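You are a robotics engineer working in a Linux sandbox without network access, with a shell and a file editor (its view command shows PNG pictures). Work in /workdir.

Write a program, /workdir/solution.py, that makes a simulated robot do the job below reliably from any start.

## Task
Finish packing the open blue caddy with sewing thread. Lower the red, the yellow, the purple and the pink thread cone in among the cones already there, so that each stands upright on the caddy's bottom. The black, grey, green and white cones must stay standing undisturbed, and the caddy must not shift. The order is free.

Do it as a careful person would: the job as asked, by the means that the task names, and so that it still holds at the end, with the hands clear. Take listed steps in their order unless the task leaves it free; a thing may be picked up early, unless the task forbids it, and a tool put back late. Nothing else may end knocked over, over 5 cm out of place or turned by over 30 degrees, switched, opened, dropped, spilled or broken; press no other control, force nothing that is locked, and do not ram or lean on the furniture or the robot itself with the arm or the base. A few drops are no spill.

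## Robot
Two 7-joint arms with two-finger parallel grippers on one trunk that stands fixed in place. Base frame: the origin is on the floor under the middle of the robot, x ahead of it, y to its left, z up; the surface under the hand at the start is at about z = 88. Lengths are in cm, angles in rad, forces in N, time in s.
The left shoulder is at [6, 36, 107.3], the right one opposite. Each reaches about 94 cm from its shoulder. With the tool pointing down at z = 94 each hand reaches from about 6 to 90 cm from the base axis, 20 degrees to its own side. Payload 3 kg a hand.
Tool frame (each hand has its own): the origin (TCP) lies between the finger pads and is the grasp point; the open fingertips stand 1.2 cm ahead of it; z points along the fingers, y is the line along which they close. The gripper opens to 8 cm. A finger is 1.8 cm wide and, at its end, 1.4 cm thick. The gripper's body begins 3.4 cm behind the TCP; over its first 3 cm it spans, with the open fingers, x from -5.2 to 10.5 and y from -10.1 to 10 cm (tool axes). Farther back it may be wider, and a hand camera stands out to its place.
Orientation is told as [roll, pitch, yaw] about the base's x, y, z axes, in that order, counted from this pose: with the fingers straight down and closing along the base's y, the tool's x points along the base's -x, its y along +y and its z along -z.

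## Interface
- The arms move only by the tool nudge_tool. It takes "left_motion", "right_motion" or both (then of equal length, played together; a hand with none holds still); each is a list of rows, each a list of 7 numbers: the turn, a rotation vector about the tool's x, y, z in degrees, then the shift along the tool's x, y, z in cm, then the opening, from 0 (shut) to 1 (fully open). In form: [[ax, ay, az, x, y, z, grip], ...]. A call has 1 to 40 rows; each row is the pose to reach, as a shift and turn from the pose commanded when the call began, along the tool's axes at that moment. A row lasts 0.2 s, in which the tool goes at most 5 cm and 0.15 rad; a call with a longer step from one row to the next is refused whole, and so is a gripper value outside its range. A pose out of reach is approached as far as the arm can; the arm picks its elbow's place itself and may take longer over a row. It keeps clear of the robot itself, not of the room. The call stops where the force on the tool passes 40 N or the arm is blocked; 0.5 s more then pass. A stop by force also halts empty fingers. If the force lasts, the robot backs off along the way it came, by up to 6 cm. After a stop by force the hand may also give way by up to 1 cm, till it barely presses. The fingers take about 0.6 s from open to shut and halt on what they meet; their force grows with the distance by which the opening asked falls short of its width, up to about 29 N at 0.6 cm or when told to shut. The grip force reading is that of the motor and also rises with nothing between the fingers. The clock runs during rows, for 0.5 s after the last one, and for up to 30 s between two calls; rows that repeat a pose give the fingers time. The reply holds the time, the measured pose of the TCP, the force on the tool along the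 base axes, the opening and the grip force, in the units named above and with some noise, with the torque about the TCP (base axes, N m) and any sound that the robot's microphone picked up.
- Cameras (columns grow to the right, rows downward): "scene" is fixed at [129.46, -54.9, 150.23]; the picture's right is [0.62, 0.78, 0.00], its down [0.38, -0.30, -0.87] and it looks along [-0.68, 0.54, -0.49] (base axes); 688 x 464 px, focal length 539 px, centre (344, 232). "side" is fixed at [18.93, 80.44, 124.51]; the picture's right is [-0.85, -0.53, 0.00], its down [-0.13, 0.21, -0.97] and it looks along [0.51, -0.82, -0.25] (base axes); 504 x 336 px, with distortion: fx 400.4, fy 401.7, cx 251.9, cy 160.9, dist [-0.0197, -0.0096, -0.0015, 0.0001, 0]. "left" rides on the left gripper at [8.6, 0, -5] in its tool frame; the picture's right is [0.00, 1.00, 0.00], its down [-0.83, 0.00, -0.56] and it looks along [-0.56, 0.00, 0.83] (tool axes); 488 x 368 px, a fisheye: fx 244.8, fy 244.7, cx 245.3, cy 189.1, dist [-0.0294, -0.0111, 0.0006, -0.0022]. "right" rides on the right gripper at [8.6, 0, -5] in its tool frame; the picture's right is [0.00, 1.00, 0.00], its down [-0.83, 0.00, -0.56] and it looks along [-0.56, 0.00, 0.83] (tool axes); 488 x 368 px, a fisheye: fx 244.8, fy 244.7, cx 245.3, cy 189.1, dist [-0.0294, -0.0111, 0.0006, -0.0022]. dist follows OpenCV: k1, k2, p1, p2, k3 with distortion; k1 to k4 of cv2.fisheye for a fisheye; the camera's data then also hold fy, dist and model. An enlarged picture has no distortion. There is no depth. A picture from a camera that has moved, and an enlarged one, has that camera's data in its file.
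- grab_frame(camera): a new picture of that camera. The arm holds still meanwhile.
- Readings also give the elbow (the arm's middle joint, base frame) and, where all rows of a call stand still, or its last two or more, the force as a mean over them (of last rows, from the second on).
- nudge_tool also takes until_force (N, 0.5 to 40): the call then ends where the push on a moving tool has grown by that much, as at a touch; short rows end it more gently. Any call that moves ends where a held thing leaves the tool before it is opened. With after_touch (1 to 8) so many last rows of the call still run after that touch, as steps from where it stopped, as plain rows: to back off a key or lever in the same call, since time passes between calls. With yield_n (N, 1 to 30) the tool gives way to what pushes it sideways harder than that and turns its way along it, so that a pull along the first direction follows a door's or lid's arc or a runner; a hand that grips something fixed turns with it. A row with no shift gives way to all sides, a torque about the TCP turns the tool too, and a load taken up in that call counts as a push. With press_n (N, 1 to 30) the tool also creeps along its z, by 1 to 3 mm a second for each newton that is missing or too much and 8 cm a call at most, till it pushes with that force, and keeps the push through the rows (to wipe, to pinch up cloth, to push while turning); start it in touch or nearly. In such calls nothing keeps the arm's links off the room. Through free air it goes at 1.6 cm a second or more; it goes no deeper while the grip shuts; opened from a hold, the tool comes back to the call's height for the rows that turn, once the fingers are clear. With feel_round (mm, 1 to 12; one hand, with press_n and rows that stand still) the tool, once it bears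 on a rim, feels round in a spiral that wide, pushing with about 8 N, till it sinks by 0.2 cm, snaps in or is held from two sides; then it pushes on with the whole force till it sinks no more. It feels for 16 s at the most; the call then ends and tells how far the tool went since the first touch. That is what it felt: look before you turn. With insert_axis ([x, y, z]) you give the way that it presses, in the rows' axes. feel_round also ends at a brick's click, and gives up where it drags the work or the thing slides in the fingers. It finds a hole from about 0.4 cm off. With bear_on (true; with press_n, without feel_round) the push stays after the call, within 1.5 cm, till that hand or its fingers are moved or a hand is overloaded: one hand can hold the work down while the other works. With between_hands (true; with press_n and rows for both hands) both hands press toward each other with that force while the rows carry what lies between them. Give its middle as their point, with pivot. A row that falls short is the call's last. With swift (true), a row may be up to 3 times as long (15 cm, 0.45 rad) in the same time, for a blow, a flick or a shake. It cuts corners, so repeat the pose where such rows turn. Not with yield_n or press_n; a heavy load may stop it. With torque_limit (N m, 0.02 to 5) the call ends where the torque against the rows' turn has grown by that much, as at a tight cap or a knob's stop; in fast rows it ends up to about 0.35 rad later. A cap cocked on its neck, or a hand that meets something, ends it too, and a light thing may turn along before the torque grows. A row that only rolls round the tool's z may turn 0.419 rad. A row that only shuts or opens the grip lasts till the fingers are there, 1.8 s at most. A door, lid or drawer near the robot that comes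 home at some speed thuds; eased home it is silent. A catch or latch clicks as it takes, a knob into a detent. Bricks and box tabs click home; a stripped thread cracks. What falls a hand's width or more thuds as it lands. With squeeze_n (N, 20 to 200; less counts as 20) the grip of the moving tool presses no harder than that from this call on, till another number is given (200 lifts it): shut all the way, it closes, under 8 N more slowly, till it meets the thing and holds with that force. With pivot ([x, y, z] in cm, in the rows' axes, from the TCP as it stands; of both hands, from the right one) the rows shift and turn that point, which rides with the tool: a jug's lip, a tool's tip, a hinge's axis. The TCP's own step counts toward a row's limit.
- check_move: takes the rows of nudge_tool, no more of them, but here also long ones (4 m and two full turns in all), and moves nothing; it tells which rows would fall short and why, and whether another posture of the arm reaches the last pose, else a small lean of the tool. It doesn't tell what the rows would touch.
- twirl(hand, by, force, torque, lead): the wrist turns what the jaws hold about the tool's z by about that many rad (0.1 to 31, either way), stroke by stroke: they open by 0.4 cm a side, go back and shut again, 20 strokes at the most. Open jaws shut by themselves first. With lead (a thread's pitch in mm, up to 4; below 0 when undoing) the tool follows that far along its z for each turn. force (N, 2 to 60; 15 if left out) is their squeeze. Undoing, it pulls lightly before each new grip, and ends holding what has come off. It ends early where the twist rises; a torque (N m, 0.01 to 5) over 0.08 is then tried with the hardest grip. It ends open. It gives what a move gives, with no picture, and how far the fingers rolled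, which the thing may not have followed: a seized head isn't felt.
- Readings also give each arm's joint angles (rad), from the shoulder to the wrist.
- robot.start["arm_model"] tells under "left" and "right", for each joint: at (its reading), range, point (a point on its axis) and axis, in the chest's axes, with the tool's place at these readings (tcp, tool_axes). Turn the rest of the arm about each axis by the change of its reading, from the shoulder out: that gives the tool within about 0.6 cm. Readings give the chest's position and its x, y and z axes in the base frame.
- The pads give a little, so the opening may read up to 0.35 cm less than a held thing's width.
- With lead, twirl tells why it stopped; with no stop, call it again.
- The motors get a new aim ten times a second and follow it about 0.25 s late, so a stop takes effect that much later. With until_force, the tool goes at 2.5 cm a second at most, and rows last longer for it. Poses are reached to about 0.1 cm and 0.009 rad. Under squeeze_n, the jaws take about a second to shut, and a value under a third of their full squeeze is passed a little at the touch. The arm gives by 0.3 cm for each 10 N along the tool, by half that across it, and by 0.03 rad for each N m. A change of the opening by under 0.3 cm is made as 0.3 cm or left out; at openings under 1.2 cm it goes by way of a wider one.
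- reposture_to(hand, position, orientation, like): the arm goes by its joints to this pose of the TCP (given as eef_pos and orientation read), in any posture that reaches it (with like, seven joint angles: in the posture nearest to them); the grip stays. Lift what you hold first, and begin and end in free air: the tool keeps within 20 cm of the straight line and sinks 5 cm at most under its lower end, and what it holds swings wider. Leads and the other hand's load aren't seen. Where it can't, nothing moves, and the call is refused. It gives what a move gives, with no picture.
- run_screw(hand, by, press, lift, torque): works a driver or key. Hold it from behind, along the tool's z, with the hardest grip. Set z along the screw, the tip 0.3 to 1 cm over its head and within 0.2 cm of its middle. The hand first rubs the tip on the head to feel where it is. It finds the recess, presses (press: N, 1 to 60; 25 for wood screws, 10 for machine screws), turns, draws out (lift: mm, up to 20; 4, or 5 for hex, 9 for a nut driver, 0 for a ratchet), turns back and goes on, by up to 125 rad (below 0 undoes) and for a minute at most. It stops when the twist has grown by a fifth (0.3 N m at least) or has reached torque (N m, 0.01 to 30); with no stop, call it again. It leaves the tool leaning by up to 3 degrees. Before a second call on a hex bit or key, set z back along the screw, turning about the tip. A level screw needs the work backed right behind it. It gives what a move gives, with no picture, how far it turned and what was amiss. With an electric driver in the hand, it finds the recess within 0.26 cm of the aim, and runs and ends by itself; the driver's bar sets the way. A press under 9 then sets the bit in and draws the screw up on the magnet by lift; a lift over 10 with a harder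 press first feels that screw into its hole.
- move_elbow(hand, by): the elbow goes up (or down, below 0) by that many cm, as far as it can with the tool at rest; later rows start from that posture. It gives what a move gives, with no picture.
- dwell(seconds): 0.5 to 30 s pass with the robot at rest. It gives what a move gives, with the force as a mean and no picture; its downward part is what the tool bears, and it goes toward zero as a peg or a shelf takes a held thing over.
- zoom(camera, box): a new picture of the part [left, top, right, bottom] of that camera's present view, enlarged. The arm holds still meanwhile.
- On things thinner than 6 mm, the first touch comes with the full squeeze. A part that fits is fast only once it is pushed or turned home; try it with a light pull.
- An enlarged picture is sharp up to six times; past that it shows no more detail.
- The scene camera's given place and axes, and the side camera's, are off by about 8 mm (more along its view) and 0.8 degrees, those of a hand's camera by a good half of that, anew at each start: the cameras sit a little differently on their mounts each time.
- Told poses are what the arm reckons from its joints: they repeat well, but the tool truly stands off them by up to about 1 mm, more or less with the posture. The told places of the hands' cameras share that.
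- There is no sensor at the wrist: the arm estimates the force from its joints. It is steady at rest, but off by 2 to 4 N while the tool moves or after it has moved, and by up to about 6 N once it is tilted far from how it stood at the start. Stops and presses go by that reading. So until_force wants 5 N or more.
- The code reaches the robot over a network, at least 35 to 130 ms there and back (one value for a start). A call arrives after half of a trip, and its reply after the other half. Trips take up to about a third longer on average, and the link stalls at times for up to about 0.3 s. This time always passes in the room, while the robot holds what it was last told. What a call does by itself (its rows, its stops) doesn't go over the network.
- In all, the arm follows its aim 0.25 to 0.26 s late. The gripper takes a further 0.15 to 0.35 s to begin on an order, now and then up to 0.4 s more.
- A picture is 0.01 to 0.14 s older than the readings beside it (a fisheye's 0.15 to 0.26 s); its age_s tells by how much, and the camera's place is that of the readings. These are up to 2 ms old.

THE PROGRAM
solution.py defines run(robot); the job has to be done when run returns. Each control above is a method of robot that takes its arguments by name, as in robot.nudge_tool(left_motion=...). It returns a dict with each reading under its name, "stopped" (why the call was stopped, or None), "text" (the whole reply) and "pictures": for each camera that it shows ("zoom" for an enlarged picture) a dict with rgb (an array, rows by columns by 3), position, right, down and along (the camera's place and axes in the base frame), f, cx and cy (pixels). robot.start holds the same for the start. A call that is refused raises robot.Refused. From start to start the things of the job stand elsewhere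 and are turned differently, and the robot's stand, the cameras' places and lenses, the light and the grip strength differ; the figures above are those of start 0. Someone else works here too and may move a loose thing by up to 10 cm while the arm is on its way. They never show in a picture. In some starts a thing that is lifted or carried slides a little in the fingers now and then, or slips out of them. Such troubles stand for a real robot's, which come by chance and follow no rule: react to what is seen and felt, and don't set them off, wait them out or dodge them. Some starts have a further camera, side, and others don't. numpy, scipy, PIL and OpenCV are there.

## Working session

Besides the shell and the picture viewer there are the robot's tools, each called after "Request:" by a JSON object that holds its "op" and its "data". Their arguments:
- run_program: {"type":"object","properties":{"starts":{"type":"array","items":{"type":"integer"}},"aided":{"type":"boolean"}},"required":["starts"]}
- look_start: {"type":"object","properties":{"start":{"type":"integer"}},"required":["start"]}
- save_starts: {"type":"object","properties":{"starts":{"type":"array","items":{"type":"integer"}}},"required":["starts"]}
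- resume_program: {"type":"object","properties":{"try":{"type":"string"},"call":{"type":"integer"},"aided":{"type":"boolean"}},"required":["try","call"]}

Start 0 reads:
time: 0.0
left_eef_pos: [50.15, 22.6, 111.66]
left_orientation: [0.0, 0.001, -0.003]
left_contact_force: [0.0, 0.0, 0.0]
left_ft_torque: [0.0, 0.0, 0.0]
left_opening: 7.99
left_gripper_force: 0.0
left_joint angles: [0.138, -0.295, 0.145, 2.267, 0.045, 1.168, 0.255]
left_elbow: [4.51, 35.01, 139.9]
right_eef_pos: [54.02, -30.71, 109.8]
right_orientation: [0.0, 0.0, 0.0]
right_contact_force: [0.0, 0.0, 0.0]
right_ft_torque: [0.0, 0.0, 0.0]
right_opening: 7.99
right_gripper_force: 0.0
right_joint angles: [0.028, -0.215, 0.079, 2.239, 0.019, 1.117, 0.094]
right_elbow: [7.3, -35.31, 139.91]
chest position: [-0.01, 0.0, 107.3]
chest axes: [[1.0, 0.0, 0.0], [0.0, 1.0, 0.0], [0.0, 0.0, 1.0]]
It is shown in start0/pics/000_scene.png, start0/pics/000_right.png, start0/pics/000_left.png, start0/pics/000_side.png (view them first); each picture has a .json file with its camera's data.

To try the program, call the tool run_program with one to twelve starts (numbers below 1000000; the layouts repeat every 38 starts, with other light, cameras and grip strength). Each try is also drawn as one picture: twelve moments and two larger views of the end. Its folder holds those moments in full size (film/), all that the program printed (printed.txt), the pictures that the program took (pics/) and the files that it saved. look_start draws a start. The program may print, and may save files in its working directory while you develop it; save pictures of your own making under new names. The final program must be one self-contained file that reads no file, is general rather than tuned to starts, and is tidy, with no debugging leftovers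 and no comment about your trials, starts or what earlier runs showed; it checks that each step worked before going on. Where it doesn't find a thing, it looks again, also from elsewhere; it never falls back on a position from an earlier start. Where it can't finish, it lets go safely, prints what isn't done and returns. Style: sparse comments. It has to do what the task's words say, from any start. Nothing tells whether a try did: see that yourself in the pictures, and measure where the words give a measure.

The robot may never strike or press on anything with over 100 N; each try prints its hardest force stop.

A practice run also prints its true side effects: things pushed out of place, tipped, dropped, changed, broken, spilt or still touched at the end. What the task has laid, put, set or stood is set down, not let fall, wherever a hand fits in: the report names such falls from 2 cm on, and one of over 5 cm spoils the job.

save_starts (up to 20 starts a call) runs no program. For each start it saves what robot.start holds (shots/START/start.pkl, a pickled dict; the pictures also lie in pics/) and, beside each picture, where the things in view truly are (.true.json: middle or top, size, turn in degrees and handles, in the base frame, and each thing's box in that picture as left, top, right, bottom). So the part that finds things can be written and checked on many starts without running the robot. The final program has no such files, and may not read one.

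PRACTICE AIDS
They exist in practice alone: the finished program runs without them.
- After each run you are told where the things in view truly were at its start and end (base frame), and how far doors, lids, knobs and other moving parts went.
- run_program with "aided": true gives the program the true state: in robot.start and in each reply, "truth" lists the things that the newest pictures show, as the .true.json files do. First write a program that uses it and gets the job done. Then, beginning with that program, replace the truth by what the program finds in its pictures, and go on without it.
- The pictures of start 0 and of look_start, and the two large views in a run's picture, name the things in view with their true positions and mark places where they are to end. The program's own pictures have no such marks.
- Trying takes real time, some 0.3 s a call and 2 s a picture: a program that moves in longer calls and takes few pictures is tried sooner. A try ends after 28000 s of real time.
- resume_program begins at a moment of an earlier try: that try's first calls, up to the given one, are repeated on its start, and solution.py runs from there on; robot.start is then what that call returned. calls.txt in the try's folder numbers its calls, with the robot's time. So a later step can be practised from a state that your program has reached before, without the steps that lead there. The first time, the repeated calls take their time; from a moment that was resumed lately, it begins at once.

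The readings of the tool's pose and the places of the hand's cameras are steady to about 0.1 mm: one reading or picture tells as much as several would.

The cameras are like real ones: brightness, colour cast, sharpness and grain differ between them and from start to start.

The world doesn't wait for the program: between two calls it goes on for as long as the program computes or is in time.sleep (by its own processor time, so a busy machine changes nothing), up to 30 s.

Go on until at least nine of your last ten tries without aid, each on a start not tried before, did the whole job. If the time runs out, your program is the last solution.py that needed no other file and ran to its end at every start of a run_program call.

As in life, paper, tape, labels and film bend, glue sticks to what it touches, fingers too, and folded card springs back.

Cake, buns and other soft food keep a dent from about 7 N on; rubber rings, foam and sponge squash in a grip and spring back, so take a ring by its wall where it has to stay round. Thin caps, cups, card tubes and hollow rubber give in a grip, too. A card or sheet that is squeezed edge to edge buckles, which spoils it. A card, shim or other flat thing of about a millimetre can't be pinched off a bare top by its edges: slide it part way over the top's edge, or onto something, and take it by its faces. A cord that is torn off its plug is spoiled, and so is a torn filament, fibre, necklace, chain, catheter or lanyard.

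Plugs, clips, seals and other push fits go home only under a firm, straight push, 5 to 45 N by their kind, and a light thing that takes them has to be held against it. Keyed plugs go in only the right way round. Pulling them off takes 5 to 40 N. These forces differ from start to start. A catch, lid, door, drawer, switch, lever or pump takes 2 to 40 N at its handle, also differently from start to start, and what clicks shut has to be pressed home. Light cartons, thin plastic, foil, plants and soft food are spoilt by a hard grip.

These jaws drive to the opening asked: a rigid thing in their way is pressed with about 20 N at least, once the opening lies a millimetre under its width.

```bash
cd /workdir; ls -laR . | head -50; cat start0/pics/*.json; nproc; python3 -V; pip list 2>/dev/null
```

```text
.:
total 16
drwxr-xr-x  4 agent agent 4096 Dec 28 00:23 .
drwxr-xr-x 22 root  root  4096 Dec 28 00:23 ..
drwxr-xr-x  2 agent agent 4096 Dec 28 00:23 pics
drwxr-xr-x  3 agent agent 4096 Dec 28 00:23 start0

./pics:
total 8
drwxr-xr-x 2 agent agent 4096 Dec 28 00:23 .
drwxr-xr-x 4 agent agent 4096 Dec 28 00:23 ..

./start0:
total 12
drwxr-xr-x 3 agent agent 4096 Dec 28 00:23 .
drwxr-xr-x 4 agent agent 4096 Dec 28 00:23 ..
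drwxr-xr-x 2 agent agent 4096 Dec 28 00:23 pics

./start0/pics:
total 1344
drwxr-xr-x 2 agent agent   4096 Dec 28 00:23 .
drwxr-xr-x 3 agent agent   4096 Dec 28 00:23 ..
-rw-r--r-- 1 agent agent    270 Jan  1  1970 000_left.json
-rw-r--r-- 1 agent agent 290462 Jan  1  1970 000_left.png
-rw-r--r-- 1 agent agent    272 Jan  1  1970 000_right.json
-rw-r--r-- 1 agent agent 249284 Jan  1  1970 000_right.png
-rw-r--r-- 1 agent agent    195 Jan  1  1970 000_scene.json
-rw-r--r-- 1 agent agent 528540 Jan  1  1970 000_scene.png
-rw-r--r-- 1 agent agent    274 Jan  1  1970 000_side.json
-rw-r--r-- 1 agent agent 274794 Jan  1  1970 000_side.png
{"position": [41.65, 22.68, 116.69], "right": [0.004, 1.0, -0.0012], "down": [0.828, -0.0026, 0.5607], "along": [0.5607, -0.0033, -0.828], "f": 244.8, "cx": 245.3, "cy": 189.1, "fy": 244.7, "dist": [-0.0294, -0.0111, 0.0006, -0.0022], "model": "fisheye", "age_s": 0.227}{"position": [45.4, -30.72, 114.69], "right": [0.0001, 1.0, -0.0015], "down": [0.8266, 0.0007, 0.5628], "along": [0.5628, -0.0012, -0.8266], "f": 244.8, "cx": 245.3, "cy": 189.1, "fy": 244.7, "dist": [-0.0294, -0.0111, 0.0006, -0.0022], "model": "fisheye", "age_s": 0.217}{"position": [129.46, -54.9, 150.23], "right": [0.6207, 0.784, 0.0], "down": [0.3847, -0.3046, -0.8713], "along": [-0.6831, 0.5409, -0.4907], "f": 538.8, "cx": 344.0, "cy": 232.0, "age_s": 0.129}{"position": [18.93, 80.44, 124.51], "right": [-0.85, -0.5268, 0.0], "down": [-0.1307, 0.2108, -0.9688], "along": [0.5104, -0.8234, -0.248], "f": 400.4, "cx": 251.9, "cy": 160.9, "fy": 401.7, "dist": [-0.0197, -0.0096, -0.0015, 0.0001, 0], "model": "radial", "age_s": 0.134}2
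Python 3.13.15
```

View /workdir/start0/pics/000_scene.png

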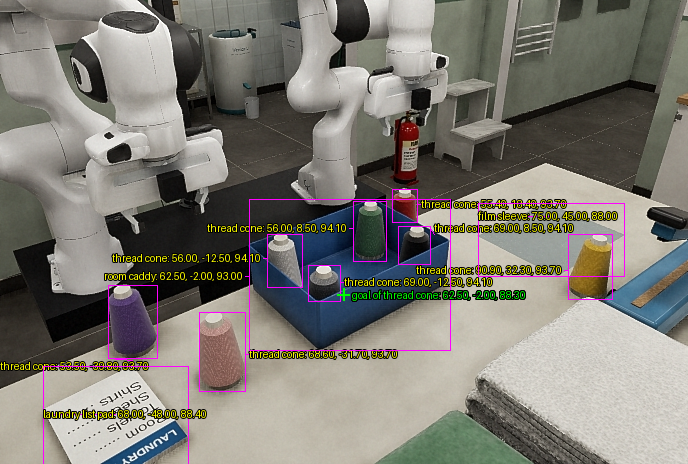

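View /workdir/start0/pics/000_right.png

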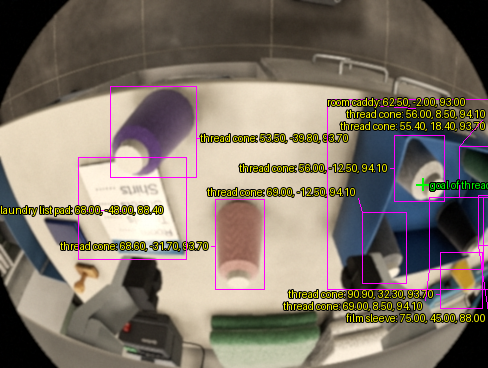

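View /workdir/start0/pics/000_left.png

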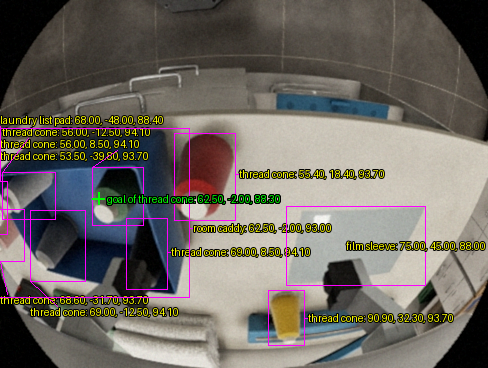

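View /workdir/start0/pics/000_side.png

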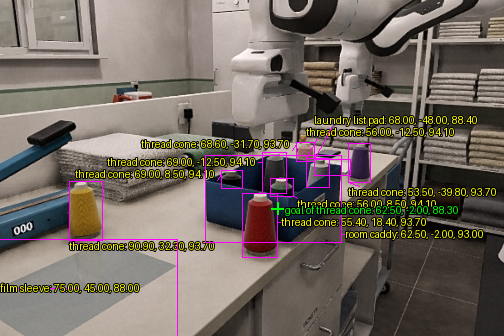

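Request:
{"op": "save_starts", "data": {"starts": [0,1,2,3,4,5,6,7,8,9,10,11,12,13,14,15,16,17,18,19]}}

```text
shots/0: start.pkl, pics/000_scene.true.json, pics/000_right.true.json, pics/000_left.true.json, pics/000_side.true.json
shots/1: start.pkl, pics/000_scene.true.json, pics/000_right.true.json, pics/000_left.true.json, pics/000_side.true.json
shots/2: start.pkl, pics/000_scene.true.json, pics/000_right.true.json, pics/000_left.true.json, pics/000_side.true.json
shots/3: start.pkl, pics/000_scene.true.json, pics/000_right.true.json, pics/000_left.true.json, pics/000_side.true.json
shots/4: start.pkl, pics/000_scene.true.json, pics/000_right.true.json, pics/000_left.true.json, pics/000_side.true.json
shots/5: start.pkl, pics/000_scene.true.json, pics/000_right.true.json, pics/000_left.true.json, pics/000_side.true.json
shots/6: start.pkl, pics/000_scene.true.json, pics/000_right.true.json, pics/000_left.true.json, pics/000_side.true.json
shots/7: start.pkl, pics/000_scene.true.json, pics/000_right.true.json, pics/000_left.true.json, pics/000_side.true.json
shots/8: start.pkl, pics/000_scene.true.json, pics/000_right.true.json, pics/000_left.true.json, pics/000_side.true.json
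shots/9: start.pkl, pics/000_scene.true.json, pics/000_right.true.json, pics/000_left.true.json, pics/000_side.true.json
shots/10: start.pkl, pics/000_scene.true.json, pics/000_right.true.json, pics/000_left.true.json, pics/000_side.true.json
shots/11: start.pkl, pics/000_scene.true.json, pics/000_right.true.json, pics/000_left.true.json, pics/000_side.true.json
shots/12: start.pkl, pics/000_scene.true.json, pics/000_right.true.json, pics/000_left.true.json, pics/000_side.true.json
shots/13: start.pkl, pics/000_scene.true.json, pics/000_right.true.json, pics/000_left.true.json, pics/000_side.true.json
shots/14: start.pkl, pics/000_scene.true.json, pics/000_right.true.json, pics/000_left.true.json, pics/000_side.true.json
shots/15: start.pkl, pics/000_scene.true.json, pics/000_right.true.json, pics/000_left.true.json, pics/000_side.true.json
shots/16: start.pkl, pics/000_scene.true.json, pics/000_right.true.json, pics/000_left.true.json, pics/000_side.true.json
shots/17: start.pkl, pics/000_scene.true.json, pics/000_right.true.json, pics/000_left.true.json, pics/000_side.true.json
shots/18: start.pkl, pics/000_scene.true.json, pics/000_right.true.json, pics/000_left.true.json, pics/000_side.true.json
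shots/19: start.pkl, pics/000_scene.true.json, pics/000_right.true.json, pics/000_left.true.json, pics/000_side.true.json
```

```bash
cd /workdir; ls shots/0 shots/0/pics; cat shots/0/pics/000_scene.true.json; echo; python3 -c "
import pickle
d=pickle.load(open('shots/0/start.pkl','rb'))
for k,v in d.items():
    if k=='pictures':
        for c,p in v.items(): print(c,{a:(b if a!='rgb' else b.shape) for a,b in p.items()})
    else: print(k,':',v)
"
```

```text
shots/0:
pics
start.pkl

shots/0/pics:
000_left.json
000_left.png
000_left.true.json
000_right.json
000_right.png
000_right.true.json
000_scene.json
000_scene.png
000_scene.true.json
000_side.json
000_side.png
000_side.true.json
{"time_s": 0.0, "things": [{"name": "thread cone", "centre": [55.4, 18.4, 93.7], "size": [6.0, 6.0, 11.5], "yaw": -37.0, "tilt": 0, "foot_top_z": [88.0, 99.5], "box": [392, 189, 417, 222]}, {"name": "room caddy", "top": [62.5, -2.0, 88.3], "size": [28.4, 20.4], "yaw": -90.0}, {"name": "thread cone", "centre": [90.9, 32.3, 93.7], "size": [6.0, 6.0, 11.5], "yaw": -131.0, "tilt": 0, "foot_top_z": [88.0, 99.5], "box": [568, 234, 612, 299]}, {"name": "thread cone", "centre": [53.5, -39.8, 93.7], "size": [6.0, 6.0, 11.5], "yaw": 17.0, "tilt": 0, "foot_top_z": [88.0, 99.5], "box": [108, 285, 157, 358]}, {"name": "thread cone", "centre": [68.6, -31.7, 93.7], "size": [6.0, 6.0, 11.5], "yaw": -71.0, "tilt": 0, "foot_top_z": [88.0, 99.5], "box": [199, 312, 245, 391]}, {"name": "thread cone", "centre": [69.0, 8.5, 94.1], "size": [6.0, 6.0, 11.5], "yaw": 180.0, "tilt": 0, "foot_top_z": [88.4, 99.9], "box": [398, 226, 430, 264]}, {"name": "thread cone", "centre": [69.0, -12.5, 94.1], "size": [6.0, 6.0, 11.5], "yaw": 180.0, "tilt": 0, "foot_top_z": [88.4, 99.9], "box": [308, 265, 340, 301]}, {"name": "thread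 cone", "centre": [56.0, 8.5, 94.1], "size": [6.0, 6.0, 11.5], "yaw": 180.0, "tilt": 0, "foot_top_z": [88.4, 99.9], "box": [353, 201, 386, 261]}, {"name": "thread cone", "centre": [56.0, -12.5, 94.1], "size": [6.0, 6.0, 11.5], "yaw": 180.0, "tilt": 0, "foot_top_z": [88.4, 99.9], "box": [267, 234, 302, 287]}, {"name": "laundry list pad", "centre": [68.0, -48.0, 88.4], "size": [13.0, 18.0, 0.9], "yaw": -86.0, "tilt": 0, "foot_top_z": [88.0, 88.9], "box": [43, 366, 188, 464]}, {"name": "room caddy", "centre": [62.5, -2.0, 93.0], "size": [30.0, 22.0, 10.0], "yaw": -90.0, "tilt": 0, "foot_top_z": [88.0, 98.0], "box": [249, 199, 450, 350]}, {"name": "film sleeve", "centre": [75.0, 45.0, 88.0], "corners": [[65.0, 32.0, 88.0], [85.0, 32.0, 88.0], [85.0, 58.0, 88.0], [65.0, 58.0, 88.0]], "top_z": 88.0, "own_corners": [[85.0, 58.0, 88.0], [65.0, 58.0, 88.0], [65.0, 32.0, 88.0], [85.0, 32.0, 88.0]], "lies_open": 1.0, "box": [478, 203, 624, 276]}]}
stopped : None
text : time: 0.0
left_eef_pos: [50.15, 22.6, 111.66]
left_orientation: [0.0, 0.001, -0.003]
left_contact_force: [0.0, 0.0, 0.0]
left_ft_torque: [0.0, 0.0, 0.0]
left_opening: 7.99
left_gripper_force: 0.0
left_joint angles: [0.138, -0.295, 0.145, 2.267, 0.045, 1.168, 0.255]
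left_elbow: [4.51, 35.01, 139.9]
right_eef_pos: [54.02, -30.71, 109.8]
right_orientation: [0.0, 0.0, 0.0]
right_contact_force: [0.0, 0.0, 0.0]
right_ft_torque: [0.0, 0.0, 0.0]
right_opening: 7.99
right_gripper_force: 0.0
right_joint angles: [0.028, -0.215, 0.079, 2.239, 0.019, 1.117, 0.094]
right_elbow: [7.3, -35.31, 139.91]
chest position: [-0.01, 0.0, 107.3]
chest axes: [[1.0, 0.0, 0.0], [0.0, 1.0, 0.0], [0.0, 0.0, 1.0]]
time : 0.0
left_eef_pos : [50.15, 22.6, 111.66]
left_orientation : [0.0, 0.001, -0.003]
left_contact_force : [0.0, 0.0, 0.0]
left_ft_torque : [0.0, 0.0, 0.0]
left_opening : 7.99
left_gripper_force : 0.0
left_joint angles : [0.138, -0.295, 0.145, 2.267, 0.045, 1.168, 0.255]
left_elbow : [4.51, 35.01, 139.9]
right_eef_pos : [54.02, -30.71, 109.8]
right_orientation : [0.0, 0.0, 0.0]
right_contact_force : [0.0, 0.0, 0.0]
right_ft_torque : [0.0, 0.0, 0.0]
right_opening : 7.99
right_gripper_force : 0.0
right_joint angles : [0.028, -0.215, 0.079, 2.239, 0.019, 1.117, 0.094]
right_elbow : [7.3, -35.31, 139.91]
chest position : [-0.01, 0.0, 107.3]
chest axes : [[1.0, 0.0, 0.0], [0.0, 1.0, 0.0], [0.0, 0.0, 1.0]]
scene {'position': array([129.46, -54.9 , 150.23]), 'right': array([0.6207, 0.784 , 0.    ]), 'down': array([ 0.3847, -0.3046, -0.8713]), 'along': array([-0.6831,  0.5409, -0.4907]), 'f': 538.8, 'cx': 344.0, 'cy': 232.0, 'age_s': 0.129, 'rgb': (464, 688, 3)}
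right {'position': array([ 45.4 , -30.72, 114.69]), 'right': array([ 1.0e-04,  1.0e+00, -1.5e-03]), 'down': array([8.266e-01, 7.000e-04, 5.628e-01]), 'along': array([ 0.5628, -0.0012, -0.8266]), 'f': 244.8, 'cx': 245.3, 'cy': 189.1, 'fy': 244.7, 'dist': array([-0.0294, -0.0111,  0.0006, -0.0022]), 'model': 'fisheye', 'age_s': 0.217, 'rgb': (368, 488, 3)}
left {'position': array([ 41.65,  22.68, 116.69]), 'right': array([ 0.004 ,  1.    , -0.0012]), 'down': array([ 0.828 , -0.0026,  0.5607]), 'along': array([ 0.5607, -0.0033, -0.828 ]), 'f': 244.8, 'cx': 245.3, 'cy': 189.1, 'fy': 244.7, 'dist': array([-0.0294, -0.0111,  0.0006, -0.0022]), 'model': 'fisheye', 'age_s': 0.227, 'rgb': (368, 488, 3)}
side {'position': array([ 18.93,  80.44, 124.51]), 'right': array([-0.85  , -0.5268,  0.    ]), 'down': array([-0.1307,  0.2108, -0.9688]), 'along': array([ 0.5104, -0.8234, -0.248 ]), 'f': 400.4, 'cx': 251.9, 'cy': 160.9, 'fy': 401.7, 'dist': array([-0.0197, -0.0096, -0.0015,  0.0001,  0.    ]), 'model': 'radial', 'age_s': 0.134, 'rgb': (336, 504, 3)}
arm_model : {'left': {'at': [0.13753, -0.29426, 0.14416, 2.26718, 0.04573, 1.16815, 0.25429], 'range': [[-2.86234, 2.86234], [-1.72788, 1.72788], [-2.86234, 2.86234], [0.10472, 3.03687], [-2.86234, 2.86234], [-0.57596, 3.12414], [-3.64774, 2.07694]], 'point': [[6.0, 36.0, 0.0], [6.0, 36.0, 0.0], [-3.08, 37.26, 30.24], [4.5, 35.01, 32.61], [41.67, 24.83, 25.07], [41.67, 24.83, 25.07], [50.16, 22.59, 14.35]], 'axis': [[0.0, 0.0, -1.0], [0.137, 0.9906, 0.0], [0.2873, -0.0397, -0.957], [0.2718, 0.9615, 0.0417], [-0.8889, 0.2342, 0.3937], [0.2546, 0.967, -0.0004], [0.0021, -0.0001, 1.0]], 'slides': [False, False, False, False, False, False, False], 'tcp': [50.14, 22.59, 4.35], 'tool_axes': [[-1.0, 0.0032, 0.0021], [0.0032, 1.0, 0.0001],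 [-0.0021, 0.0001, -1.0]]}, 'right': {'at': [0.02705, -0.21468, 0.07802, 2.23891, 0.01885, 1.11631, 0.09425], 'range': [[-2.86234, 2.86234], [-1.72788, 1.72788], [-2.86234, 2.86234], [0.10472, 3.03687], [-2.86234, 2.86234], [-0.57596, 3.12414], [-3.64774, 2.07694]], 'point': [[6.0, -36.0, 0.0], [6.0, -36.0, 0.0], [-0.73, -36.18, 30.88], [7.29, -35.32, 32.63], [45.23, -31.55, 23.19], [45.23, -31.55, 23.19], [53.99, -30.71, 12.5]], 'axis': [[0.0, 0.0, 1.0], [-0.0271, 0.9996, 0.0], [-0.2129, -0.0058, 0.9771], [-0.1031, 0.9945, -0.0166], [0.8946, 0.0854, -0.4387], [-0.0948, 0.9955, 0.0004], [0.0003, 0.0004, -1.0]], 'slides': [False, False, False, False, False, False, False], 'tcp': [54.0, -30.71, 2.5], 'tool_axes': [[-1.0, -0.0008, -0.0003], [-0.0008, 1.0, 0.0004], [0.0003, 0.0004, -1.0]]}}
```

Request:
{"op": "save_starts", "data": {"starts": [20,21,22,23,24,25,26,27,28,29,30,31,32,33,34,35,36,37,38,39]}}

```text
shots/20: start.pkl, pics/000_scene.true.json, pics/000_right.true.json, pics/000_left.true.json, pics/000_side.true.json
shots/21: start.pkl, pics/000_scene.true.json, pics/000_right.true.json, pics/000_left.true.json, pics/000_side.true.json
shots/22: start.pkl, pics/000_scene.true.json, pics/000_right.true.json, pics/000_left.true.json, pics/000_side.true.json
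shots/23: start.pkl, pics/000_scene.true.json, pics/000_right.true.json, pics/000_left.true.json, pics/000_side.true.json
shots/24: start.pkl, pics/000_scene.true.json, pics/000_right.true.json, pics/000_left.true.json, pics/000_side.true.json
shots/25: start.pkl, pics/000_scene.true.json, pics/000_right.true.json, pics/000_left.true.json, pics/000_side.true.json
shots/26: start.pkl, pics/000_scene.true.json, pics/000_right.true.json, pics/000_left.true.json, pics/000_side.true.json
shots/27: start.pkl, pics/000_scene.true.json, pics/000_right.true.json, pics/000_left.true.json, pics/000_side.true.json
shots/28: start.pkl, pics/000_scene.true.json, pics/000_right.true.json, pics/000_left.true.json, pics/000_side.true.json
shots/29: start.pkl, pics/000_scene.true.json, pics/000_right.true.json, pics/000_left.true.json, pics/000_side.true.json
shots/30: start.pkl, pics/000_scene.true.json, pics/000_right.true.json, pics/000_left.true.json, pics/000_side.true.json
shots/31: start.pkl, pics/000_scene.true.json, pics/000_right.true.json, pics/000_left.true.json, pics/000_side.true.json
shots/32: start.pkl, pics/000_scene.true.json, pics/000_right.true.json, pics/000_left.true.json, pics/000_side.true.json
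shots/33: start.pkl, pics/000_scene.true.json, pics/000_right.true.json, pics/000_left.true.json, pics/000_side.true.json
shots/34: start.pkl, pics/000_scene.true.json, pics/000_right.true.json, pics/000_left.true.json, pics/000_side.true.json
shots/35: start.pkl, pics/000_scene.true.json, pics/000_right.true.json, pics/000_left.true.json, pics/000_side.true.json
shots/36: start.pkl, pics/000_scene.true.json, pics/000_right.true.json, pics/000_left.true.json, pics/000_side.true.json
shots/37: start.pkl, pics/000_scene.true.json, pics/000_right.true.json, pics/000_left.true.json, pics/000_side.true.json
shots/38: start.pkl, pics/000_scene.true.json, pics/000_right.true.json, pics/000_left.true.json, pics/000_side.true.json
shots/39: start.pkl, pics/000_scene.true.json, pics/000_right.true.json, pics/000_left.true.json, pics/000_side.true.json
```

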